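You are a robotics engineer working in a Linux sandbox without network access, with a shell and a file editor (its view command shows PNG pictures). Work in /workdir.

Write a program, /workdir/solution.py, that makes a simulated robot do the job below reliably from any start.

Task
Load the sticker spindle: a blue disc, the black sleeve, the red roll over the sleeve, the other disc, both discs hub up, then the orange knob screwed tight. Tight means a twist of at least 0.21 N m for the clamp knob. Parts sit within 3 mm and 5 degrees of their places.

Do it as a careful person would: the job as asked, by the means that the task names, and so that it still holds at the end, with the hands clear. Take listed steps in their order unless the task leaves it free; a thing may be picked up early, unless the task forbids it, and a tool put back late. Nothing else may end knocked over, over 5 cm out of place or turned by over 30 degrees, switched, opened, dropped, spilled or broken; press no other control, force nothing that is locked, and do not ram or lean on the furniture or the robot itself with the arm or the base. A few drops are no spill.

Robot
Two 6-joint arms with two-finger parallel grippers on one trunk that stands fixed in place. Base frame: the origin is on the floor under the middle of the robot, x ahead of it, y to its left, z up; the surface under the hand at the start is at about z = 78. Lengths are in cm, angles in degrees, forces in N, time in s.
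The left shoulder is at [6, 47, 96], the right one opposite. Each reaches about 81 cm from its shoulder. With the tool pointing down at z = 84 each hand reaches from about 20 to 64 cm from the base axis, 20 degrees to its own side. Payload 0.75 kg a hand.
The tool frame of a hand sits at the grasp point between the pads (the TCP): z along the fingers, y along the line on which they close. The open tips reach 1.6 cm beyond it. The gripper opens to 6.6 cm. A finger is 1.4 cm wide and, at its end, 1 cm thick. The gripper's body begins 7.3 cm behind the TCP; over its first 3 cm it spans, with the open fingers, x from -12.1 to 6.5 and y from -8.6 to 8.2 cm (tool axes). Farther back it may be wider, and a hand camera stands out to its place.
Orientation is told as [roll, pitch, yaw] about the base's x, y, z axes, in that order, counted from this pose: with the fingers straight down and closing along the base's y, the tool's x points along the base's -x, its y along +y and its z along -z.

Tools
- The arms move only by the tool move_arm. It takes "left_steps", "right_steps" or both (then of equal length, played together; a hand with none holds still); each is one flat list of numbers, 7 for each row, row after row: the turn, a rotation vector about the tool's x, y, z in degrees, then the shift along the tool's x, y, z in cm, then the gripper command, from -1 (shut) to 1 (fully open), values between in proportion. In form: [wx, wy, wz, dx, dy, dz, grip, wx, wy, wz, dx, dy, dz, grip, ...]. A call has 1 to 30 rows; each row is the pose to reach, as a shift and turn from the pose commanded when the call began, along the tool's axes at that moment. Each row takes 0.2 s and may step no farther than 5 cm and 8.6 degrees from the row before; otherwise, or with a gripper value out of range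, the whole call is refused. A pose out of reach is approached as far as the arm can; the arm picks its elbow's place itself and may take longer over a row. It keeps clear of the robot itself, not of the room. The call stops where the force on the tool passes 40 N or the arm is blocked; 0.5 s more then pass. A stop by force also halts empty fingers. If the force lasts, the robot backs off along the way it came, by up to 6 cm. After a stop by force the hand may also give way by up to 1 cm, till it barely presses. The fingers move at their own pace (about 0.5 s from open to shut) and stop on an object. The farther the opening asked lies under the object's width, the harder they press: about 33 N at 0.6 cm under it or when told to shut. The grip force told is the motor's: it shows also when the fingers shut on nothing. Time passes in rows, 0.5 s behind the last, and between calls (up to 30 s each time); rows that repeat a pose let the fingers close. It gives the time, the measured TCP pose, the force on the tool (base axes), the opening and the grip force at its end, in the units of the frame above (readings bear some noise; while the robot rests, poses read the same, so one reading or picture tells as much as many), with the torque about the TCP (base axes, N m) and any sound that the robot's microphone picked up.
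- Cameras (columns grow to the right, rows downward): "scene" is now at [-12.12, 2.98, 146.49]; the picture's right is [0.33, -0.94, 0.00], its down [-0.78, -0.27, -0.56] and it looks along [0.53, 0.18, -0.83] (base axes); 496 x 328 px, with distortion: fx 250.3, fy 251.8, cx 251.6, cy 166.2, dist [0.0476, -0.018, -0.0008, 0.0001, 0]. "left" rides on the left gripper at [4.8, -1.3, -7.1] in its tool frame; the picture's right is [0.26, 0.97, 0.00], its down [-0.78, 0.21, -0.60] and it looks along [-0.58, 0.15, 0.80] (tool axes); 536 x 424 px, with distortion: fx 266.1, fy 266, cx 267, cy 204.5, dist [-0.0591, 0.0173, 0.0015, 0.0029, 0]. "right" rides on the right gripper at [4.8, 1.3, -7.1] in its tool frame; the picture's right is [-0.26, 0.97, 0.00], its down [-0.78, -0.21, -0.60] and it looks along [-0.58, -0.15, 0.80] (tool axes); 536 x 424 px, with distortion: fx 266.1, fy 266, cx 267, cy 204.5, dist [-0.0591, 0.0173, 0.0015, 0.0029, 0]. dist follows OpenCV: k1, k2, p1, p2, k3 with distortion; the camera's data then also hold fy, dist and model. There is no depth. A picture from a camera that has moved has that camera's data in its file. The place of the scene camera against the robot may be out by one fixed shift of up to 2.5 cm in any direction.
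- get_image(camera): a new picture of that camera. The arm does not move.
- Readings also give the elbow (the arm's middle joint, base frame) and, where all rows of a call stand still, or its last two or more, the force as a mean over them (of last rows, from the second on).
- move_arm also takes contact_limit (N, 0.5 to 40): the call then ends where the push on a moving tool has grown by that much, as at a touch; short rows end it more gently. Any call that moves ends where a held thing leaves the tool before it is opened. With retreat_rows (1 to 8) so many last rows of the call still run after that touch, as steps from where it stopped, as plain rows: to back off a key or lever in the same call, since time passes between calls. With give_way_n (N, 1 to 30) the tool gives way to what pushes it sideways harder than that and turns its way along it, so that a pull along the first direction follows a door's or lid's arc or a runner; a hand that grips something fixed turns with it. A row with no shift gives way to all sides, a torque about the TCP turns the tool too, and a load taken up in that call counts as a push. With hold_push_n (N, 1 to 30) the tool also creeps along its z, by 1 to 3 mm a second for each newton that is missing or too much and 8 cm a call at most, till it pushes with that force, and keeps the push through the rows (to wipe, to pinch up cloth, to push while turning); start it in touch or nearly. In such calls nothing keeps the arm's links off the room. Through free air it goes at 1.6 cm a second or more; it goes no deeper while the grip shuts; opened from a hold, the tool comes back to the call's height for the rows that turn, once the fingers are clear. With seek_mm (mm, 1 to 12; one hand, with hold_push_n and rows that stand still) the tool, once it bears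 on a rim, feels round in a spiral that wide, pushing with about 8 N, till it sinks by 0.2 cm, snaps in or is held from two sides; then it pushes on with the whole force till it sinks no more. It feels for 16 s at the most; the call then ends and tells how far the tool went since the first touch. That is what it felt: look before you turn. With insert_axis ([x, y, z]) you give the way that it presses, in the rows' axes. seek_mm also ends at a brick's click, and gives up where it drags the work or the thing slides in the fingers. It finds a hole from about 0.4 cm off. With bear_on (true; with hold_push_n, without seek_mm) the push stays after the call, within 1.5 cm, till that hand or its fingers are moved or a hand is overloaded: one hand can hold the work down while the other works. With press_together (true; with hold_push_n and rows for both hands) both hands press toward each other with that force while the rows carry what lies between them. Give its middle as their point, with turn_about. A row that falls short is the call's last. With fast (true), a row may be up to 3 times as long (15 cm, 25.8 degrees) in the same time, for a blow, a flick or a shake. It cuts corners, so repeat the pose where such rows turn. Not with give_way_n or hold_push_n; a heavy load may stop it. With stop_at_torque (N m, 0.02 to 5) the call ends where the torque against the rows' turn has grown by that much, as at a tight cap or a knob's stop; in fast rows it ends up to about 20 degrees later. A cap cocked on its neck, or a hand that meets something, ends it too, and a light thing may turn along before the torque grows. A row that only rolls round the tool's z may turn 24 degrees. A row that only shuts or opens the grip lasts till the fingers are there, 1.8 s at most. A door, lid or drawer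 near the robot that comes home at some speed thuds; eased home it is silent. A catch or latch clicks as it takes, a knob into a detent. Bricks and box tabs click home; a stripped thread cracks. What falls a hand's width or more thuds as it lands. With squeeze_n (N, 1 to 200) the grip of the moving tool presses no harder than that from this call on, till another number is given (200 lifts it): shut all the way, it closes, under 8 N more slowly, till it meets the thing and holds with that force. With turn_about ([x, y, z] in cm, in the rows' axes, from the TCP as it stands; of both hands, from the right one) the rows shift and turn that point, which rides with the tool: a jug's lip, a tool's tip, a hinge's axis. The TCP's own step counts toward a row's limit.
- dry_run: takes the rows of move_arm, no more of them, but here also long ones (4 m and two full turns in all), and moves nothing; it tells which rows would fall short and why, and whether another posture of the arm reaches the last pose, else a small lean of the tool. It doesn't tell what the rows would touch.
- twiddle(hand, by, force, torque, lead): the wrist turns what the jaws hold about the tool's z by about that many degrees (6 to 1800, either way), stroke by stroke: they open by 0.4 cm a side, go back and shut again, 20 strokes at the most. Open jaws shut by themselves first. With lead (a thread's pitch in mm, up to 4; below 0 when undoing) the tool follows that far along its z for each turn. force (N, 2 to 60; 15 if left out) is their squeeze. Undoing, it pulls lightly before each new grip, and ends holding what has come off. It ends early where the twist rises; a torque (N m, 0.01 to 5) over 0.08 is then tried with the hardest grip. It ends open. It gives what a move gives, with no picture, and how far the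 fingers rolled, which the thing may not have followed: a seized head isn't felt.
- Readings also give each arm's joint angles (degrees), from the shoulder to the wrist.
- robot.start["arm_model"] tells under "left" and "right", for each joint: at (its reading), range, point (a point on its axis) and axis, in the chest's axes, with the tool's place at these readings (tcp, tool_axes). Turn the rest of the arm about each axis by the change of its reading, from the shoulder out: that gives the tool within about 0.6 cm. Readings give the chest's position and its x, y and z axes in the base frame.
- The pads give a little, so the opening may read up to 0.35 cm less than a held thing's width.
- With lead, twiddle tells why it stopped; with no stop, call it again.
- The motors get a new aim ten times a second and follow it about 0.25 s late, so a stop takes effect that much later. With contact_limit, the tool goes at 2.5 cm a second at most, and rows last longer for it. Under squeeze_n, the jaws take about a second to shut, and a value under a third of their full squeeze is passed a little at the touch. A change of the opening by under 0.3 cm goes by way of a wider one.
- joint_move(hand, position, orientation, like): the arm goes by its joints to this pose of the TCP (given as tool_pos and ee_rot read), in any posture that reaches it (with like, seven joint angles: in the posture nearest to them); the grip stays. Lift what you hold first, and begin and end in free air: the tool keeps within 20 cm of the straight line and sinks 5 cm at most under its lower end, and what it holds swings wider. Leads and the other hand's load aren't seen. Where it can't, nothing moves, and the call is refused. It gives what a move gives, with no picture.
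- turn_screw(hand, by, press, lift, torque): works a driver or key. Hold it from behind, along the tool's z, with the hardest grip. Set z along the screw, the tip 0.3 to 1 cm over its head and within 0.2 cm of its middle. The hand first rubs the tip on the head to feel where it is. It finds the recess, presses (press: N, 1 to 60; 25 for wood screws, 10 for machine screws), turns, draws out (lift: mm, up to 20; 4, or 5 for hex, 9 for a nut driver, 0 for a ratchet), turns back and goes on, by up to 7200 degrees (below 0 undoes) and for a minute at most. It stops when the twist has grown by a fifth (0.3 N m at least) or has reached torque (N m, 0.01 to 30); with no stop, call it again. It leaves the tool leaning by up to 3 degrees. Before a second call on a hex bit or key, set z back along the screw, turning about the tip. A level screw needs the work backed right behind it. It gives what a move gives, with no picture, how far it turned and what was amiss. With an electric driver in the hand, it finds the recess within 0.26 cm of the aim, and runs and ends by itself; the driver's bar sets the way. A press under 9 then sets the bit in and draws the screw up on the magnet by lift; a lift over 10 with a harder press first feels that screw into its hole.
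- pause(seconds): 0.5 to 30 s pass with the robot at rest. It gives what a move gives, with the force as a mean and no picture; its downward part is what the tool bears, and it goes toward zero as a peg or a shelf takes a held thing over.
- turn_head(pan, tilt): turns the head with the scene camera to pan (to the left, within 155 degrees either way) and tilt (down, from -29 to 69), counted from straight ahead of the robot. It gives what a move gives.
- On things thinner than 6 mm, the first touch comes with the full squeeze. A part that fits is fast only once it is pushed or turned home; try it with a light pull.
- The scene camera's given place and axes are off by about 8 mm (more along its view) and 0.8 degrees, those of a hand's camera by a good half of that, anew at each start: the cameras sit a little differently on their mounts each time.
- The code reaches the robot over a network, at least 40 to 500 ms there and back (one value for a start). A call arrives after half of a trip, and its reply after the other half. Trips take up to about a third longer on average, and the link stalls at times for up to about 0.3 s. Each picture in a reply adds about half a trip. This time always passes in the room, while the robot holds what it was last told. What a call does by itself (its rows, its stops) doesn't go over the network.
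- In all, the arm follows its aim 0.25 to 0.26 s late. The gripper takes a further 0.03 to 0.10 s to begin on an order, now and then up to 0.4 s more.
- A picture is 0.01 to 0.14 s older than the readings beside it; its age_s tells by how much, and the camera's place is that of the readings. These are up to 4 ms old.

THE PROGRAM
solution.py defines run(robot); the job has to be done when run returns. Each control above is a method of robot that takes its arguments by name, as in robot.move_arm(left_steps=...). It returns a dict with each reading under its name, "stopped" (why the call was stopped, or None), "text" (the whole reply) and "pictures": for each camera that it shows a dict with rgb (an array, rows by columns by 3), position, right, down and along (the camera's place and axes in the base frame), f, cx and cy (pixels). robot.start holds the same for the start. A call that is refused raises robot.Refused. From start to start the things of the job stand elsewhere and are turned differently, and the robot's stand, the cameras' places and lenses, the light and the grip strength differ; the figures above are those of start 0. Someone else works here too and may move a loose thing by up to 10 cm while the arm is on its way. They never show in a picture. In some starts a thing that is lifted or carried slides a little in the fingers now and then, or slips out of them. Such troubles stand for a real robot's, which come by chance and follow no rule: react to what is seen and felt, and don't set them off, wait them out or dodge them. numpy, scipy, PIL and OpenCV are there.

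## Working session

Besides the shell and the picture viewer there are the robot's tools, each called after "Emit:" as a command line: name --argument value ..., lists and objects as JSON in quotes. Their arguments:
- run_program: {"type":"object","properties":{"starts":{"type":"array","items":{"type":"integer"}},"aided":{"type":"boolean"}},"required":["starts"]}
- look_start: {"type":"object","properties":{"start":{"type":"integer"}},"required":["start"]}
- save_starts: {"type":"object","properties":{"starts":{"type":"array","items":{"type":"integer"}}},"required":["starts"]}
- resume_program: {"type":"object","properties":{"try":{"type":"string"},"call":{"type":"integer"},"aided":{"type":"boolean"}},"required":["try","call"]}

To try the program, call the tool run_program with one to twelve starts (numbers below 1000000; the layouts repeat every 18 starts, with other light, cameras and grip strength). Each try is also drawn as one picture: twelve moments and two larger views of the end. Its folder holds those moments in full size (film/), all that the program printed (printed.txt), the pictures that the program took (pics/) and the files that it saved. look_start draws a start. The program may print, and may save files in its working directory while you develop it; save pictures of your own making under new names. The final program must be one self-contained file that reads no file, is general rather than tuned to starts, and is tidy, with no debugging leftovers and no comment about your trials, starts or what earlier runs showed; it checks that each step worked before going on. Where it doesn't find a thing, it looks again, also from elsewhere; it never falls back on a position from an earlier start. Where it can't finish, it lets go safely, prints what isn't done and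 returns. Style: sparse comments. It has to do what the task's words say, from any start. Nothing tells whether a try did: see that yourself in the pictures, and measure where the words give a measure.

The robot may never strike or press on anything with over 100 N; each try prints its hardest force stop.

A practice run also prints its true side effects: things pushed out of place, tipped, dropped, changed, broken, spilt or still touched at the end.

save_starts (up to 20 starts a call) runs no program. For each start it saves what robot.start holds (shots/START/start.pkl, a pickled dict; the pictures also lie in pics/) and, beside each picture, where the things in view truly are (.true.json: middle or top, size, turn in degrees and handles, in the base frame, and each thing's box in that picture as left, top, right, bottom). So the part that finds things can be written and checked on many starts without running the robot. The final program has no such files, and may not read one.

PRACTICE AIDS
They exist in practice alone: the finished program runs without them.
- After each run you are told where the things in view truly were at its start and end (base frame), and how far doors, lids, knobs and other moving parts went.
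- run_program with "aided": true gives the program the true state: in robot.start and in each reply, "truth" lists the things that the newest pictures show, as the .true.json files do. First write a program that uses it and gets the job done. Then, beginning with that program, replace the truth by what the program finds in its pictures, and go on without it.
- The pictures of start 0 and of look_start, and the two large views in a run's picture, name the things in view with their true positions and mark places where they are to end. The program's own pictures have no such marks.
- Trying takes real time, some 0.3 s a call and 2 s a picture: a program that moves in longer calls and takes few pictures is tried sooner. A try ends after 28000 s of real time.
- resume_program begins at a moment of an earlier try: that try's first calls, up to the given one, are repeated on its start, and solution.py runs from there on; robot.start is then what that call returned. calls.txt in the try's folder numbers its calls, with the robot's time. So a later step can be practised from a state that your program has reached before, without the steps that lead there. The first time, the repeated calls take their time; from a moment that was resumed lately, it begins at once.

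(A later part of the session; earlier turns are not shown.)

```bash
cd /workdir; cmp solution.py dev/final_4.py && echo same; ls runs/049_start161; cat runs/049_start161/printed.txt; head -40 runs/049_start161/calls.txt; wc -l solution.py
```

```text
same
calls.txt
film
film.png
pics
printed.txt
solution.py
Trying again: a move stopped in row 19 (right hand): the arm was blocked; the commanded pose is now the measured one
The spindle is loaded and the knob is tight.
1 2.9 s move_arm
2 8.0 s move_arm
3 9.2 s move_arm
4 13.9 s move_arm
5 15.5 s turn_head
6 15.8 s get_image
7 19.4 s move_arm
8 19.6 s get_image
9 23.2 s move_arm
10 23.5 s get_image
11 29.4 s move_arm
12 29.7 s get_image
13 33.4 s move_arm
14 33.7 s get_image
15 37.1 s move_arm
16 40.9 s move_arm
17 41.2 s get_image
18 43.9 s move_arm
19 44.1 s get_image
20 48.3 s move_arm
21 48.6 s get_image
22 51.4 s move_arm
23 51.7 s get_image
24 56.3 s move_arm
25 59.7 s move_arm
26 59.9 s get_image
27 63.2 s move_arm
28 63.5 s get_image
29 65.0 s move_arm
30 66.9 s move_arm
31 67.2 s get_image
32 68.7 s move_arm
33 70.3 s move_arm
34 70.6 s get_image
35 72.9 s move_arm
36 73.2 s get_image
37 76.2 s move_arm
38 76.5 s get_image
39 77.9 s move_arm
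40 78.2 s get_image
1662 solution.py
```

```bash
cd /workdir; ls runs/049_start166; cat runs/049_start166/printed.txt; cat runs/048_start158/printed.txt
```

```text
calls.txt
film
film.png
pics
printed.txt
solution.py
Trying again: a lift stopped in row 6 (right hand): the held thing left the tool; the commanded pose is now the measured one
The spindle is loaded and the knob is tight.
Trying again: the roll left the hand
The spindle is loaded and the knob is tight.
```

View /workdir/runs/049_start161/film.png

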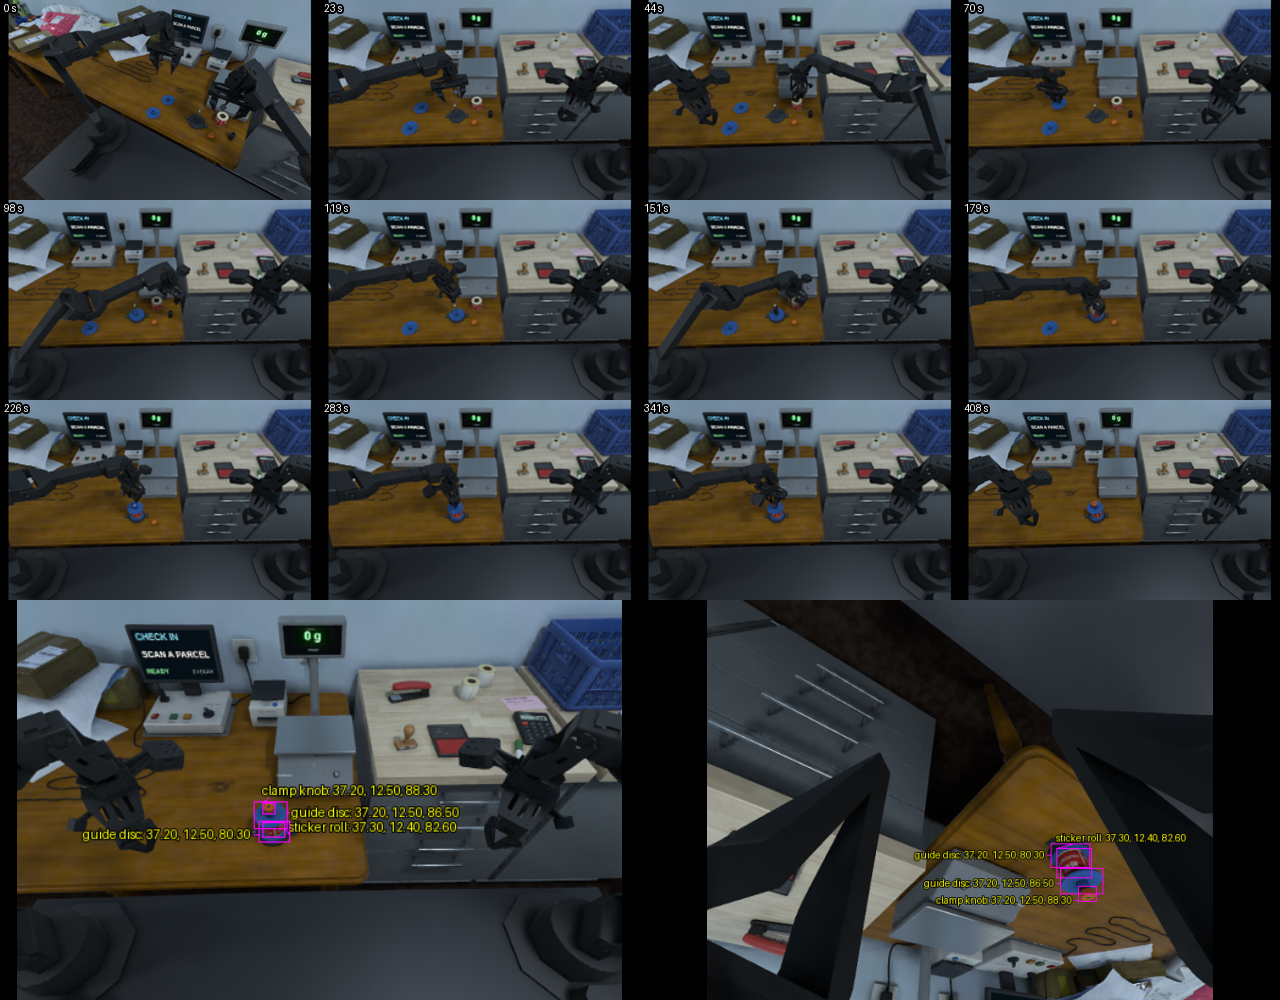

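```bash
cd /workdir; cat runs/049_start161/calls.txt | sed -n 40,260p | awk '{printf "%s %s %s | ", $1,$2,$4} END {print ""}'; ls runs/049_start161/pics | grep png | tr '\n' ' '; ls runs/049_start161/film
```

```text
40 78.2 get_image | 41 80.4 move_arm | 42 80.7 get_image | 43 85.1 move_arm | 44 85.3 get_image | 45 86.9 move_arm | 46 87.2 get_image | 47 88.8 move_arm | 48 91.4 move_arm | 49 92.9 move_arm | 50 94.2 move_arm | 51 94.5 get_image | 52 97.7 move_arm | 53 98.0 get_image | 54 100.9 move_arm | 55 101.2 get_image | 56 102.7 move_arm | 57 105.2 move_arm | 58 106.4 move_arm | 59 107.5 move_arm | 60 108.8 move_arm | 61 109.1 get_image | 62 110.6 move_arm | 63 112.2 move_arm | 64 112.5 get_image | 65 114.9 move_arm | 66 115.2 get_image | 67 118.2 move_arm | 68 118.4 get_image | 69 120.0 move_arm | 70 121.2 move_arm | 71 122.4 move_arm | 72 123.6 move_arm | 73 123.9 get_image | 74 126.7 move_arm | 75 127.0 get_image | 76 130.6 move_arm | 77 130.9 get_image | 78 132.5 move_arm | 79 132.7 get_image | 80 134.3 move_arm | 81 136.5 move_arm | 82 138.1 move_arm | 83 139.5 move_arm | 84 139.8 get_image | 85 142.5 move_arm | 86 142.8 get_image | 87 145.4 move_arm | 88 145.7 get_image | 89 147.2 move_arm | 90 149.5 move_arm | 91 150.7 move_arm | 92 150.9 get_image | 93 152.5 move_arm | 94 154.1 move_arm | 95 154.3 get_image | 96 156.8 move_arm | 97 157.0 get_image | 98 158.4 move_arm | 99 160.8 move_arm | 100 161.1 get_image | 101 162.7 move_arm | 102 163.9 move_arm | 103 164.2 get_image | 104 166.5 move_arm | 105 166.7 get_image | 106 168.5 move_arm | 107 169.7 move_arm | 108 170.0 get_image | 109 172.1 move_arm | 110 172.4 get_image | 111 175.4 move_arm | 112 175.7 get_image | 113 177.2 move_arm | 114 177.5 get_image | 115 179.2 move_arm | 116 181.6 move_arm | 117 183.0 move_arm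 | 118 183.3 get_image | 119 186.4 move_arm | 120 186.7 get_image | 121 190.2 move_arm | 122 190.5 get_image | 123 193.2 move_arm | 124 194.8 move_arm | 125 195.1 get_image | 126 198.6 move_arm | 127 198.8 get_image | 128 200.3 move_arm | 129 201.9 move_arm | 130 202.2 get_image | 131 203.8 move_arm | 132 205.4 move_arm | 133 205.7 get_image | 134 208.0 move_arm | 135 208.3 get_image | 136 212.0 move_arm | 137 212.3 get_image | 138 213.7 move_arm | 139 214.9 move_arm | 140 215.1 get_image | 141 218.1 move_arm | 142 218.3 get_image | 143 220.3 move_arm | 144 220.6 get_image | 145 222.2 move_arm | 146 222.4 get_image | 147 224.0 move_arm | 148 225.8 move_arm | 149 227.4 move_arm | 150 228.7 move_arm | 151 229.0 get_image | 152 233.5 move_arm | 153 233.8 get_image | 154 237.3 move_arm | 155 237.6 get_image | 156 239.1 move_arm | 157 240.7 move_arm | 158 241.9 move_arm | 159 242.1 get_image | 160 244.2 move_arm | 161 245.8 move_arm | 162 246.1 get_image | 163 248.7 move_arm | 164 248.9 get_image | 165 252.9 move_arm | 166 253.2 get_image | 167 254.8 move_arm | 168 256.0 move_arm | 169 257.1 move_arm | 170 258.4 move_arm | 171 259.6 move_arm | 172 259.9 get_image | 173 262.0 move_arm | 174 262.3 get_image | 175 263.9 move_arm | 176 265.4 move_arm | 177 267.1 move_arm | 178 268.5 move_arm | 179 268.7 get_image | 180 270.9 move_arm | 181 273.1 move_arm | 182 275.5 move_arm | 183 276.7 move_arm | 184 277.9 move_arm | 185 279.1 move_arm | 186 280.2 move_arm | 187 281.2 move_arm | 188 283.2 move_arm | 189 288.0 move_arm | 190 289.4 move_arm | 191 293.2 move_arm | 192 294.4 move_arm | 193 295.4 move_arm | 194 297.2 move_arm | 195 302.2 move_arm | 196 303.4 move_arm | 197 307.2 move_arm | 198 308.1 move_arm | 199 310.0 move_arm | 200 314.8 move_arm | 201 316.1 move_arm | 202 319.9 move_arm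 | 203 320.9 move_arm | 204 322.7 move_arm | 205 327.9 move_arm | 206 329.3 move_arm | 207 333.1 move_arm | 208 334.1 move_arm | 209 335.9 move_arm | 210 341.3 move_arm | 211 342.6 move_arm | 212 346.5 move_arm | 213 347.7 move_arm | 214 348.7 move_arm | 215 350.5 move_arm | 216 355.7 move_arm | 217 357.1 move_arm | 218 361.0 move_arm | 219 362.0 move_arm | 220 363.8 move_arm | 221 369.0 move_arm | 222 370.4 move_arm | 223 374.2 move_arm | 224 375.2 move_arm | 225 377.0 move_arm | 226 382.1 move_arm | 227 383.2 move_arm | 228 384.4 move_arm | 229 385.7 move_arm | 230 386.9 move_arm | 231 388.2 move_arm | 232 389.4 move_arm | 233 390.6 move_arm | 234 392.0 move_arm | 235 393.2 move_arm | 236 394.6 move_arm | 237 396.2 move_arm | 238 402.2 move_arm | 239 403.6 move_arm | 240 403.9 get_image | 241 405.4 move_arm | 242 408.2 move_arm | 
000_left.png 000_right.png 000_scene.png 008_scene.png 010_left.png 013_left.png 016_left.png 018_left.png 022_right.png 025_right.png 027_right.png 030_right.png 034_left.png 036_left.png 040_left.png 044_left.png 046_left.png 049_left.png 051_left.png 053_left.png 056_left.png 058_left.png 064_left.png 067_left.png 069_left.png 076_left.png 080_left.png 082_left.png 084_left.png 090_left.png 093_left.png 095_left.png 097_left.png 103_left.png 106_left.png 108_left.png 113_left.png 116_left.png 118_left.png 122_left.png 125_left.png 127_left.png 131_left.png 133_left.png 135_left.png 137_left.png 142_left.png 144_left.png 147_left.png 150_left.png 152_left.png 156_left.png 159_left.png 161_left.png 163_left.png 167_left.png 169_left.png 171_left.png 173_left.png 179_left.png 181_left.png 183_left.png 188_left.png 191_left.png 193_left.png 196_left.png 202_left.png 204_left.png 210_left.png 278_left.png 00_0s.png
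01_23s.png
02_44s.png
03_70s.png
04_98s.png
05_119s.png
06_151s.png
07_179s.png
08_226s.png
09_283s.png
10_341s.png
11_408s.png
```

```bash
cd /workdir; sed -n 1,560p solution.py
```

```text
"""Loads the sticker spindle: disc, sleeve, roll, disc, knob.

The arms read their own pose only roughly, so every hand picture also refines a model of each
arm's joint offsets and camera mount. Lengths are in cm, angles in radians unless stated.
"""
from functools import partial

import cv2
import numpy as np
from scipy.ndimage import map_coordinates
from scipy.spatial.transform import Rotation

HANDS = ('left', 'right')
JOINTS = [0, 1, 3, 4, 5, 6]
UP = np.array([0., 0., 1.])
DOWNWARD = np.diag([-1., 1., -1.])
TABLE = 78.
DEG = np.pi / 180


class Trouble(Exception):
    """A step did not work, and may be tried again."""


class Missing(Exception):
    """A thing is nowhere to be found."""


def turn(vector):
    return cv2.Rodrigues(np.asarray(vector, float))[0]


def turn_vector(matrix):
    return Rotation.from_matrix(matrix).as_rotvec()


def skew(v):
    return np.array([[0, -v[2], v[1]], [v[2], 0, -v[0]], [-v[1], v[0], 0.]])


def unit(v):
    return v / np.linalg.norm(v, axis=-1, keepdims=True)


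def norm(v):
    return float(np.linalg.norm(v))


def ramp(x, zero, one):
    return np.clip((x - zero) / (one - zero), 0, 1)


def align(a, b):
    """The least turn that takes direction a to direction b."""
    axis = np.cross(a, b)
    if norm(axis) < 1e-9:
        return np.eye(3) if a @ b > 0 else np.diag([1., -1., -1.])
    return turn(unit(axis) * np.arctan2(norm(axis), a @ b))


def tool_axes(yaw, lean=0.):
    """Fingers down and closing level; a positive lean points them toward the yaw's heading."""
    return turn([0, 0, yaw]) @ turn([0, -lean, 0]) @ DOWNWARD


def tool_reading(reply, hand):
    axes = Rotation.from_euler('xyz', reply[hand + '_ee_rot'], degrees=True).as_matrix() @ DOWNWARD
    return np.array(reply[hand + '_tool_pos'], float), axes


class Chain:
    """Kinematics of one arm."""

    def __init__(self, start, hand):
        model = start['arm_model'][hand]
        origin, chest = np.array(start['chest position']), np.array(start['chest axes']).T
        self.zero = np.array(model['at'])[JOINTS] * DEG
        self.limits = np.array(model['range'])[JOINTS] * DEG
        self.points = np.array(model['point'])[JOINTS] @ chest.T + origin
        self.axes = unit(np.array(model['axis'])[JOINTS] @ chest.T)
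        self.tcp = chest @ model['tcp'] + origin
        self.tool = turn(turn_vector(chest @ np.array(model['tool_axes']).T))
        self.shoulder, self.roll_sign = self.points[1], np.sign(self.axes[5] @ self.tool[:, 2])
        self.hand_length = norm(self.points[4] - self.tcp)
        self.span = norm(self.points[2] - self.shoulder) + norm(self.points[4] - self.points[2])

    def forward(self, q):
        R, t, points, axes = np.eye(3), np.zeros(3), [], []
        for axis, point, angle in zip(self.axes, self.points, q - self.zero):
            points.append(R @ point + t)
            axes.append(R @ axis)
            step = turn(axis * angle)
            t, R = t + R @ (point - step @ point), R @ step
        p, axes = R @ self.tcp + t, np.array(axes)
        return p, R @ self.tool, np.vstack([np.cross(axes, p - np.array(points)).T, axes.T])

    def inverse(self, p, R, q):
        for _ in range(40):
            p_now, R_now, J = self.forward(q)
            error = np.r_[p - p_now, turn_vector(R @ R_now.T)]
            if np.abs(error).max() < 1e-5:
                break
            step = np.linalg.solve(J.T @ J + 1e-7 * np.eye(6), J.T @ error)
            q = q + step * min(1, .3 / np.abs(step).max())
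        return q

    def slack(self, p, R):
        """How much farther the wrist could get from the shoulder."""
        return self.span - 1.1 - norm(p - self.hand_length * R[:, 2] - self.shoulder)

    def within_reach(self, p, R):
        inward = unit((self.shoulder - p) * [1, 1, 0])
        for _ in range(200):
            if self.slack(p, R) >= 0:
                break
            p = p + .2 * inward
        return p

    def leaned(self, p, R):
        """The tool's axes, tipped just enough to bring the wrist within reach."""
        tip = turn(unit(np.cross(p - self.shoulder, UP)) * DEG)
        for _ in range(25):
            if self.slack(p, R) >= 0:
                break
            R = tip @ R
        return R

    def heading(self, p):
        return np.arctan2(p[1] - self.shoulder[1], p[0] - self.shoulder[0])


# ---------------------------------------------------------------- pictures

WOOD = np.array([130., 88., 20.])
BLUE, COOL, ORANGE, RED, LIGHT, DARK, CREAM, BRASS, DULL = range(9)
MIXES = np.float32([(-1, 0, 1), (-.15, 0, 1), (1, -1.4, 0), (.7, -1.1, 0), (.33, .34, .33), (-.5, -.4, -.1),
                    (0, .5, .5), (-.6, 1, 0)])
COLOURS = {'disc': 'blue', 'sleeve': 'black', 'roll': 'red or cream', 'knob': 'orange or brass'}

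# solid: cylinders as (radius, bottom, top)
# edges: (style, radius, height, 1 at an upper end or -1 at a lower, the contrast that drops across it)
SHAPES = {
    'disc': dict(solid=[(4., 0, .4), (1.2, 0, 1.8)],
                 edges=[('rim', 4.01, .4, 1, BLUE), ('rim', 4., .08, -1, BLUE), ('crease', 1.2, 1.82, 1, LIGHT),
                        ('hole', .545, 1.8, 1, DARK), ('hole', .545, 0, -1, DARK)]),
    'sleeve': dict(solid=[(1.2, 0, 4.4)],
                   edges=[('rim', 1.195, 4.4, 1, DULL), ('rim', 1.195, 0, -1, DULL), ('side', 1.19, (.2, 4.2), 0, DULL),
                          ('hole', .545, 4.4, 1, DARK), ('hole', .545, 0, -1, DARK)]),
    'roll': dict(solid=[(2.8, 0, 5.6)],
                 edges=[('face', 2.8, 5.6, 1, CREAM), ('face', 2.8, 0, -1, CREAM), ('wall', 2.8, (.6, 5.), 0, RED),
                        ('band', 2.8, 5.17, 1, RED), ('band', 2.8, .43, -1, RED),
                        ('mark', 1.46, 5.6, 1, DARK), ('mark', 1.46, 0, -1, DARK)]),
    'knob': dict(solid=[(1.32, .6, 1.8), (.78, 0, 1.8)], ribs=.05,
                 edges=[('rim', 1.3, 1.8, 1, ORANGE), ('rim', 1.33, .57, -1, ORANGE),
                        ('side', 1.36, (.8, 1.65), 0, ORANGE), ('mark', .457, 1.8, 1, BRASS),
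                        ('mark', .77, 0, -1, BRASS), ('brim', .77, 0, -1, COOL)]),
    'spindle': dict(solid=[(4.4, 0, .85), (.5, 0, 10.75)],
                    edges=[('rim', 4.4, .85, 1, COOL), ('rim', 4.4, 0, -1, COOL), ('crease', 1.79, 1.35, 1, LIGHT)]),
}


def radius(kind):
    return SHAPES[kind]['solid'][0][0]


def height(kind):
    return SHAPES[kind]['solid'][-1][2]


def lowest(kind, axis):
    """How far above its foot the lowest point of a thing lies when its axis points this way."""
    return min(z * axis[2] - r * norm(axis[:2]) for r, *ends in SHAPES[kind]['solid'] for z in ends)


def finger_corners(gap, side):
    corners = np.array([(1.05, -.06, 1.7), (-.15, -.06, 1.7), (1.05, .35, 1.7), (-.15, .35, 1.7),
                        (-2.5, .55, -5), (2.15, .55, -4), (2.25, 2.75, -4), (-2.5, 2.75, -5)])
    return (corners + [0, gap / 2, 0]) * [1, side, 1]


def block_corners(gap, side):
    return np.array([(x, side * (gap / 2 + y), z) for x in (-2.5, 2.4) for y in (-.1, 4.) for z in (-4.1, -6.)])


class View:
    """One picture, its colours scaled so that the table's wood always looks the same."""

    def __init__(self, picture):
        self.p = np.array(picture['position'], float)
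        self.R = turn(turn_vector(np.array([picture['right'], picture['down'], picture['along']], float).T))
        self.focal = np.array([picture['f'], picture.get('fy', picture['f'])])
        self.centre = np.array([picture['cx'], picture['cy']])
        self.dist = picture.get('dist', [0] * 5)
        self.raw = np.asarray(picture['rgb'], np.float32)[..., :3]
        self.size = np.array(self.raw.shape[1::-1])
        self.blind = np.zeros(self.raw.shape[:2], np.uint8)
        self.maps = {}
        r, g, b = self.raw[::3, ::3].reshape(-1, 3).T
        wood = (r > 1.15 * g) & (r < 2. * g) & (b < .5 * g) & (g > 18)
        gain = WOOD[:2] / [np.median(r[wood]), np.median(g[wood])] if wood.sum() > 300 else np.ones(2)
        self.rgb = self.raw * np.float32([gain[0], gain[1], gain[1]])
        vivid = np.ptp(self.rgb, axis=2) + .6 * np.maximum(self.rgb.min(2) - 55, 0)
        self.contrasts = np.dstack([self.rgb @ MIXES.T, -vivid])

    def pixels(self, X):
        """Pixels of points given in the camera's own axes."""
        z = np.maximum(X[..., 2], .05)
        x, y = np.clip(X[..., 0] / z, -2.5, 2.5), np.clip(X[..., 1] / z, -2.5, 2.5)
        k1, k2, p1, p2, k3 = self.dist
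        r2 = np.minimum(x * x + y * y, 2.2)
        scale = 1 + r2 * (k1 + r2 * (k2 + r2 * k3))
        return np.stack([x * scale + 2 * p1 * x * y + p2 * (r2 + 2 * x * x),
                         y * scale + 2 * p2 * x * y + p1 * (r2 + 2 * y * y)], -1) * self.focal + self.centre

    def project(self, X):
        return self.pixels((X - self.p) @ self.R)

    def cells(self, uv):
        ij = np.clip(np.rint(uv).astype(int), 0, self.size - 1)
        return ij[..., 1], ij[..., 0]

    def shows(self, uv):
        return ((uv > 3) & (uv < self.size - 4)).all(-1) & (self.blind[self.cells(uv)] == 0)

    def mask(self, points):
        hull = cv2.convexHull(np.rint(self.project(points)).astype(np.int32))
        cv2.fillConvexPoly(self.blind, hull, 1)

    def colour(self, name):
        """How much each pixel looks like the named colour, from 0 to 1."""
        if not self.maps:
            r, g, b = cv2.GaussianBlur(self.rgb, (0, 0), .7).transpose(2, 0, 1) + 6
            warm, cool, hue = r / g, b / g, (g - b) / np.maximum(r - b, 1)
            neutral = ramp(cool, .5, .75) * ramp(b / r, 1.65, 1.35) * ramp(warm, 1.45, 1.25)
            self.maps = dict(
                wood=ramp(r - b, 28, 45) * ramp(b / r, .78, .68) * ramp(hue, .36, .46) * ramp(hue, .88, .78),
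                plain=ramp(np.abs(r - b) / g, .35, .2) * ramp(g, 55, 65),
                blue=ramp(b / r, 1.35, 1.8) * ramp(b, 45, 80),
                orange=ramp(warm + .9 * np.clip(cool - .4, 0, .35), 1.58, 1.85) * ramp(r, 110, 165) * ramp(g, 50, 75),
                brass=ramp(warm, 1.32, 1.2) * ramp(cool, .36, .46) * ramp(cool, .85, .75) * ramp(g, 50, 70),
                red=ramp(warm, 1.7, 2.3) * ramp(cool, .55, .8),
                cream=ramp(g, 115, 150) * ramp(cool, .5, .65) * ramp(cool, 1.15, 1.) * ramp(warm, 1.4, 1.25),
                grey=neutral * ramp(g, 135, 105) * ramp(g, 22, 38),
                black=ramp(g, 125, 95) * ramp(cool, .45, .72) * ramp(warm, 1.55, 1.3) * ramp(b / r, 1.7, 1.4))
        return np.maximum.reduce([self.maps[part] for part in name.split(' or ')])

    def share(self, colour, points):
        """The share of a colour among the points that show, and the share of the points that show."""
        uv = self.project(points)
        shown = self.shows(uv)
        return (self.colour(colour)[self.cells(uv)] * shown).sum(-1) / np.maximum(shown.sum(-1), 1), shown.mean(-1)


def ring(r, z, count):
    a = np.arange(count) * 2 * np.pi / count
    return np.c_[r * np.cos(a), r * np.sin(a), np.full(count, z)]


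def surface(kind):
    return np.vstack([ring(r, z, int(8 + 7 * r))
                      for r, _, top in SHAPES[kind]['solid'] for z in np.arange(top, 0, -1.)])


def patches(kind, toward, fallen):
    """Where a thing has which colour, and where that colour has to end.

    toward: the level direction to the camera for each candidate place."""
    across = np.cross(UP, toward)

    def wall(r, angles, heights):
        return np.stack([r * np.cos(a) * toward + r * np.sin(a) * across + z * UP
                         for a in angles for z in heights], 1)

    if fallen:
        r, middle = radius(kind), min(radius(kind), height(kind))
        return ([(COLOURS[kind], ring(.65 * r, middle, 12))],
                [(COLOURS[kind], ring(np.hypot(r, height(kind) / 2) + .9, middle, 16))])
    if kind == 'disc':
        return [('blue', np.vstack([ring(2.4, .4, 8), ring(3.4, .4, 16)]))], [('blue', ring(4.7, .2, 16))]
    if kind == 'spindle':
        return ([('grey', np.vstack([ring(2.4, .8, 8), ring(3.7, .8, 16)]))],
                [('grey', ring(5.3, .4, 18)), ('black', ring(5.3, .4, 18))])
    if kind == 'knob':
        return [('orange', ring(.85, 1.7, 10))], [('orange', ring(2.2, 1.2, 12)), ('red', ring(2.2, 1.2, 12))]
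    if kind == 'roll':
        return [('cream', ring(2.1, 5.6, 14))], [('cream', ring(3.6, 5.6, 14)), ('cream', ring(.6, 5.6, 4))]
    body = np.concatenate([wall(.8, (-1.2, 0, 1.2), (.3, 1.6, 3., 4.4)), wall(.7, (2.4, 3.9), (4.4,))], 1)
    around = [wall(1.9, (a,), (.5, 2.2, 4.)) for a in (-1.57, 1.57)]
    around += [wall(2., (-.6, 0, .6), (0,)), wall(2., (2.5, 3.14, 3.8), (4.4,))]
    return [('black', body)], [('black', points) for points in around]


def likeness(view, kind, places, fallen):
    """For each place, how well the picture fits a thing of that kind there."""
    inner, outer = patches(kind, unit((view.p - places) * [1, 1, 0] + 1e-6), fallen)
    score, lenience = np.ones(len(places)), .4 if len(outer) > 2 else 0
    for groups, wanted in ((inner, True), (outer, False)):
        for colour, offsets in groups:
            share, shown = view.share(colour, places[:, None] + offsets)
            fitting = (share if wanted else 1 - share) * ramp(shown, .2, .6)
            score *= fitting if wanted else lenience + (1 - lenience) * fitting
    if kind in ('sleeve', 'spindle'):
        score *= ramp(view.share('wood', places[:, None] + ring(radius(kind) + 1.6 + fallen, 0, 20))[0], .1, .5)
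    return score


def on_table(view, spot):
    """Whether the head camera sees the table's wood round a spot, short of the equipment at the back."""
    return spot[0] < 66 and view.share('wood', spot + ring(7, 0, 24))[0] > .3


def candidates(view, kind, middle, reach, least=.3, fallen=False):
    """The best places for a thing within reach of a point, as (score, place), best first."""
    pitch = .25 if radius(kind) < 2 else .4
    line = np.arange(-reach, reach + pitch, pitch)
    places = middle + np.stack(np.broadcast_arrays(line[:, None], line, 0.), -1).reshape(-1, 3)
    colour, offsets = patches(kind, np.array([[1., 0, 0]]), fallen)[0][0]
    probe = offsets.reshape(-1, 3)[::4] * ([0, 0, 1] if kind == 'sleeve' else 1)
    places = places[view.colour(colour)[view.cells(view.project(places[:, None] + probe))].mean(1) > .2]
    places = places[np.linalg.norm(places - middle, axis=1) <= reach]
    if not len(places):
        return []
    score, found = likeness(view, kind, places, fallen), []
    while len(found) < 8 and score.max() > least:
        best = score.argmax()
        apart = np.linalg.norm(places - places[best], axis=1)
        top = (apart < 1.) & (score > .93 * score[best])
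        found.append((score[best], places[top].mean(0)))
        score[apart < 1.7 * radius(kind)] = 0
    return found


# ---------------------------------------------------------------- fitting outlines

PIVOT = {'disc': .6, 'sleeve': 2.8, 'roll': 5.6, 'knob': 1.6, 'spindle': .8}


def hidden(points, eye, foot, axes, kind):
    """Which points a thing hides from the eye."""
    start, ray = (points - foot) @ axes, (eye - points) @ axes
    rise = np.where(np.abs(ray[:, 2]) < 1e-6, 1e-6, ray[:, 2])
    out = np.zeros(len(points), bool)
    for r, bottom, top in SHAPES[kind]['solid']:
        t0, t1 = np.sort(np.clip((np.array([[bottom + .02], [top - .02]]) - start[:, 2]) / rise, 0, 1), 0)
        t = np.clip(-(start[:, :2] * ray[:, :2]).sum(1) / ((ray[:, :2] ** 2).sum(1) + 1e-9), t0, t1)
        out |= (t1 > t0) & (np.linalg.norm(start[:, :2] + t[:, None] * ray[:, :2], axis=1) < r - .03)
    return out


def round_outline(kind, eye, threaded):
    """A thing's visible edges in its own axes: rows of point, outward, stride, contrast, roughness and inner."""
    facing, distance, rows = np.arctan2(eye[1], eye[0]), np.hypot(eye[0], eye[1]), []
    for style, r, z, end, contrast in SHAPES[kind]['edges']:
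        half = np.arccos(min(r / max(distance, 1e-6), 1))
        if style in ('side', 'wall'):
            z, stride = np.linspace(*z, int(4 + 2 * (z[1] - z[0])), retstep=True)
            past_face = (np.clip(eye[2], 0, height(kind)) - z) * distance / norm(eye - height(kind) / 2 * UP)
            z = z[(half > .3) & ((style == 'side') | (past_face ** 2 > .02 * r * norm(eye)))]
            a, z = np.repeat([-half, half], len(z)), np.tile(z, 2)
        else:
            a, stride = np.linspace(-np.pi, np.pi, 60 if r > 2 else 41 if r > 1 else 24, endpoint=False, retstep=True)
            front, back = (np.abs(a) < .9 * half) & (half > .2), np.abs(a) > half
            slope = np.full(len(a), np.arctan2((eye[2] - z) * end, distance))
            a = a[{'rim': np.where(slope > 0, back, front), 'face': back & (slope > 0), 'crease': front & (slope > 0),
                   'band': front, 'brim': (np.abs(a) < .6 * half) & (np.abs(slope) < .46),
                   'mark': slope > .46, 'hole': (slope > .46) & (not threaded)}[style]]
        radial = np.c_[np.cos(a + facing), np.sin(a + facing), 0 * a]
        out = radial * (style not in ('band', 'brim')) + end * UP * (style in ('rim', 'band', 'brim'))
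        along = stride * (r * np.cross(UP, radial) if end else UP + 0 * radial)
        traits = contrast, SHAPES[kind].get('ribs', 0) * (r > 1), r < 1 and style != 'brim'
        rows.append(np.c_[r * radial + np.outer(z + 0 * a, UP), out, along, np.tile(traits, (len(a), 1))])
    rows = np.vstack(rows)
    return rows[~hidden(rows[:, :3], eye, np.zeros(3), np.eye(3), kind)]


def finger_outline(gap):
    rows = []
    for side in (-1, 1):
        for a, b, out, s in (((.94, -.01, 1.6), (-.04, -.01, 1.6), (0, -1, .3), np.linspace(.2, .8, 6)),
                             ((-.04, -.01, 1.6), (-2.41, .65, -5), (-1, -1, 0), np.linspace(.04, .97, 24)),
                             ((.94, .185, 1.6), (2.07, 2.61, -4), (.5, 1, 1), np.linspace(.04, .75, 24))):
            a, b = np.array(a), np.array(b)
            for f in s:
                row = np.array([a + f * (b - a) + [0, gap / 2, 0], unit(np.array(out)), unit(b - a)])
                rows.append(np.r_[(row * [1, side, 1]).ravel(), DARK, 0, 0])
    return np.array(rows)


def placed(rows, origin, axes):
    """The points, outward directions and strides of an outline at a pose."""
    return origin + rows[:, :3] @ axes.T, rows[:, 3:6] @ axes.T, rows[:, 6:9] @ axes.T


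def edge_frames(view, points, out, along):
    """Pixels, tangents and normals of edge points, and their worth, which is less where they crowd."""
    uv = view.project(points)
    stride = (view.project(points + .01 * along) - uv) * 100 + 1e-12
    normal = unit(stride)[:, ::-1] * [1, -1]
    outward = ((view.project(points + .01 * out) - uv) * normal).sum(1)
    worth = np.minimum(np.linalg.norm(stride, axis=1) / 3, 1)
    return uv, unit(stride), normal * np.where(outward < 0, -1, 1)[:, None], worth


def sample(view, uv, contrast):
    return map_coordinates(view.contrasts, [uv[..., 1], uv[..., 0], contrast + 0 * uv[..., 0]], order=1, mode='nearest')


def edge_search(view, uv, tangent, normal, contrast, span):
    """Where the contrast drops most along each normal, and whether it drops at all."""
    s = np.arange(-span - 1, span + 1.01, .25)
    spots = uv + s[:, None, None] * normal + np.array([-1., 0, 1])[:, None, None, None] * tangent
    profile = sample(view, spots, contrast).mean(0).T
    drop, s = profile[:, :-8] - profile[:, 8:], s[4:-4]
    best = np.argmax(drop * np.exp(-.5 * (s / span) ** 2), 1)
    peak = drop[np.arange(len(uv)), best]
    weight = np.maximum(drop - .5 * peak[:, None], 0) * (np.abs(s - s[best][:, None]) < 2.6)
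    offset = (weight * s).sum(1) / (weight.sum(1) + 1e-9)
    return offset, (peak > 4) & (best > 0) & (best < len(s) - 1)


class Fit:
    """A rigid outline laid on the edges of one picture; small motions are taken about its pivot."""

    def __init__(self, view, outline, origin, axes, pivot, spread, spans, screens=(), masked=True):
        self.eye, self.eye_axes = view.p.copy(), view.R.copy()
        centre, self.axes = origin + pivot * axes[:, 2], axes
        prior, moved = np.diag(np.array(spread, float) ** -2), np.zeros(6)
        for span in spans:
            rows = outline((view.p - centre) @ self.axes + pivot * UP)
            local = rows[:, :3] - pivot * UP
            points, out, along = placed(rows, centre - pivot * self.axes[:, 2], self.axes)
            uv, tangent, normal, worth = edge_frames(view, points, out, along)
            shown = view.shows(uv) if masked else ((uv > 3) & (uv < view.size - 4)).all(1)
            for screen in screens:
                shown &= ~hidden(points, view.p, *screen)
            offset, clear = edge_search(view, uv, tangent, normal, rows[:, 9], span)
            target, used = uv + offset[:, None] * normal, shown & clear
            rough = rows[:, 10] * view.focal[0] / norm(centre - view.p)
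            for _ in range(3):
                arms = local @ self.axes.T
                uv = view.project(centre + arms)
                slope = np.stack([((view.project(centre + arms + 1e-3 * e) - uv) * normal).sum(1) * 1e3
                                  for e in np.eye(3)], 1)
                J = np.hstack([slope, np.cross(arms, slope)])
                miss = ((uv - target) * normal).sum(1)
                weight = used * worth / (1 + rough ** 2) / (1 + (miss / (span / 4 + 2 * rough)) ** 2)
                self.information, pull = J.T @ (J * weight[:, None]), J.T @ (miss * weight)
                trust = prior * (span / 2) ** 2
                step = -np.linalg.solve(self.information + trust, pull + trust @ moved)
                moved, centre, self.axes = moved + step, centre + step[:3], turn(step[3:]) @ self.axes
        self.pull = pull + self.information @ step
        self.centre, self.origin, self.axis = centre, centre - pivot * self.axes[:, 2], self.axes[:, 2]
        hits, inner = worth * used * (np.abs(miss) < 1.1 + rough), rows[:, 11]
        self.matched, self.cover = hits.sum(), worth @ shown / worth.sum()
        self.quality = self.matched / max(worth @ shown, 12)
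        self.inner_quality = (hits @ inner + 2) / (worth * shown @ inner + 2)

    def shifted(self, rise):
        """The origin after a shift along the line of sight that changes its height by so much."""
        ray = self.centre - self.eye
        return self.origin + ray * rise / ray[2]

    def as_measurement(self, depth_share, tilt):
        """The correction that the edges alone ask for, and a matrix that whitens errors."""
        covariance = np.linalg.inv(self.information + np.diag([1e-2] * 3 + [1.] * 3))
        shift = -covariance @ self.pull
        ray = self.centre - self.eye
        covariance[:3, :3] += np.eye(3) * (.012 + .001 * norm(ray)) ** 2 + np.outer(ray, ray) * depth_share ** 2
        covariance[3:, 3:] += np.eye(3) * tilt ** 2
        return shift, np.linalg.cholesky(np.linalg.inv(covariance)).T


def fit_thing(view, kind, foot, axes, spread, spans=(8, 5, 3, 3), screens=(), threaded=False):
    return Fit(view, lambda eye: round_outline(kind, eye, threaded), foot, axes, PIVOT[kind], spread, spans, screens)


def box(*sides):
    """A grid of points, each side given as (half length, step)."""
    lines = [np.arange(-half, half + 1e-6, step) for half, step in sides]
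    return np.stack(np.meshgrid(*lines), -1).reshape(-1, 3)


def best_shift(view, rows, origin, axes, shifts, masked=True):
    """Where an outline lies best on the picture's edges, as (score, origin, axes)."""
    points, out, along = placed(rows, origin, axes)
    _, _, normal, worth = edge_frames(view, points, out, along)
    uv = view.project(points + shifts[:, None])
    drop = sample(view, uv - 3 * normal, rows[:, 9]) - sample(view, uv + 3 * normal, rows[:, 9])
    score = (np.clip(drop, -10, 25) * (view.shows(uv) if masked else 1)) @ worth / worth.sum()
    return score.max(), origin + shifts[score.argmax()], axes


def search(view, kind, poses, shifts, spread, screens, threaded=False):
    """The best of the fits from the most promising poses and shifts."""
    ranked = sorted((best_shift(view, round_outline(kind, (view.p - foot) @ axes, threaded), foot, axes, shifts)
                     for foot, axes in poses), key=lambda start: -start[0])
    fits = [fit_thing(view, kind, *start[1:], spread, (7, 5, 4, 3, 3), screens, threaded) for start in ranked[:4]]
    return max(fits, key=lambda fit: fit.quality * fit.matched)


def colour_share(view, kind, fit, screens):
    """How much of a fitted outline's inside has the colour of that kind of part."""
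    middle = height(kind) / 2 * UP
    points = fit.origin + (middle + .8 * (surface(kind) - middle)) @ fit.axes.T
    for screen in screens:
        points = points[~hidden(points, view.p, *screen)]
    return view.share(COLOURS[kind], points)[0] if len(points) else 0.


def resting_poses(kind, spot):
    """The ways in which a fallen part may rest with its middle over a point."""
    ways = [(0, 0), (np.pi, 0)][:2 if kind in ('disc', 'knob') else 1]
    if kind == 'disc':
        ways += [(tilt * DEG, yaw * DEG) for tilt in (15, 35, 165, 145) for yaw in range(0, 360, 45)]
    else:
        tilts, yaws = ((46, 90), range(0, 360, 15)) if kind == 'knob' else ((90,), range(0, 180, 15))
        ways += [(tilt * DEG, yaw * DEG) for tilt in tilts for yaw in yaws]
    frames = [turn([0, 0, yaw]) @ turn([0, tilt, 0]) for tilt, yaw in ways]
    return [(spot - A[:, 2] * [1, 1, 0] * height(kind) / 2 - lowest(kind, A[:, 2]) * UP, A) for A in frames]


def fit_fingers(view, p, R, gap):
    """The open fingers in a hand picture, whose camera may sit some millimetres off its given place."""
    rows = finger_outline(gap)
    _, origin, _ = best_shift(view, rows, p, R, box((.9, .06), (.9, .06), (.5, .5)) @ view.R.T, masked=False)
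    return Fit(view, lambda eye: rows, origin, R, 0., [.3] * 3 + [.6 * DEG] * 3, (8, 5, 3, 3), masked=False)


# ---------------------------------------------------------------- calibration

ARM_SPREAD = np.r_[[2.5 * DEG] * 6, [.6 * DEG] * 3, [.4] * 3, [.5 * DEG] * 3]
SAGGING = [1, 2, 4]


class Survey:
    """Least squares over all sightings: joint offsets, sag, camera mounts, places and heights."""

    def __init__(self):
        self.x, self.prior, self.spread = np.zeros(0), np.zeros(0), np.zeros(0)
        self.sightings = []

    def add(self, values, spread):
        first = len(self.x)
        self.x, self.prior = np.r_[self.x, values], np.r_[self.prior, values]
        self.spread = np.r_[self.spread, spread + np.zeros(len(values))]
        return np.arange(first, len(self.x))

    def errors(self, sighting, cameras):
        arm, q, fit, place, shift, whiten = sighting
        if id(q) not in cameras:
            cameras[id(q)] = arm.camera(q)
        p, R, twist, tool_p, tool_R = cameras[id(q)]
        frame, J = fit.eye_axes @ R.T, np.zeros((6, len(self.x)))
        if place is None:
            centre, axes, twist = tool_p, tool_R, twist * (np.arange(15) >= 9)
            lean = turn_vector(frame @ axes @ fit.axes.T)
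        else:
            index, pivot = place
            centre, lean = self.x[index] + pivot * UP, np.cross(fit.axis, frame @ UP)
            J[:3, index] = frame
```

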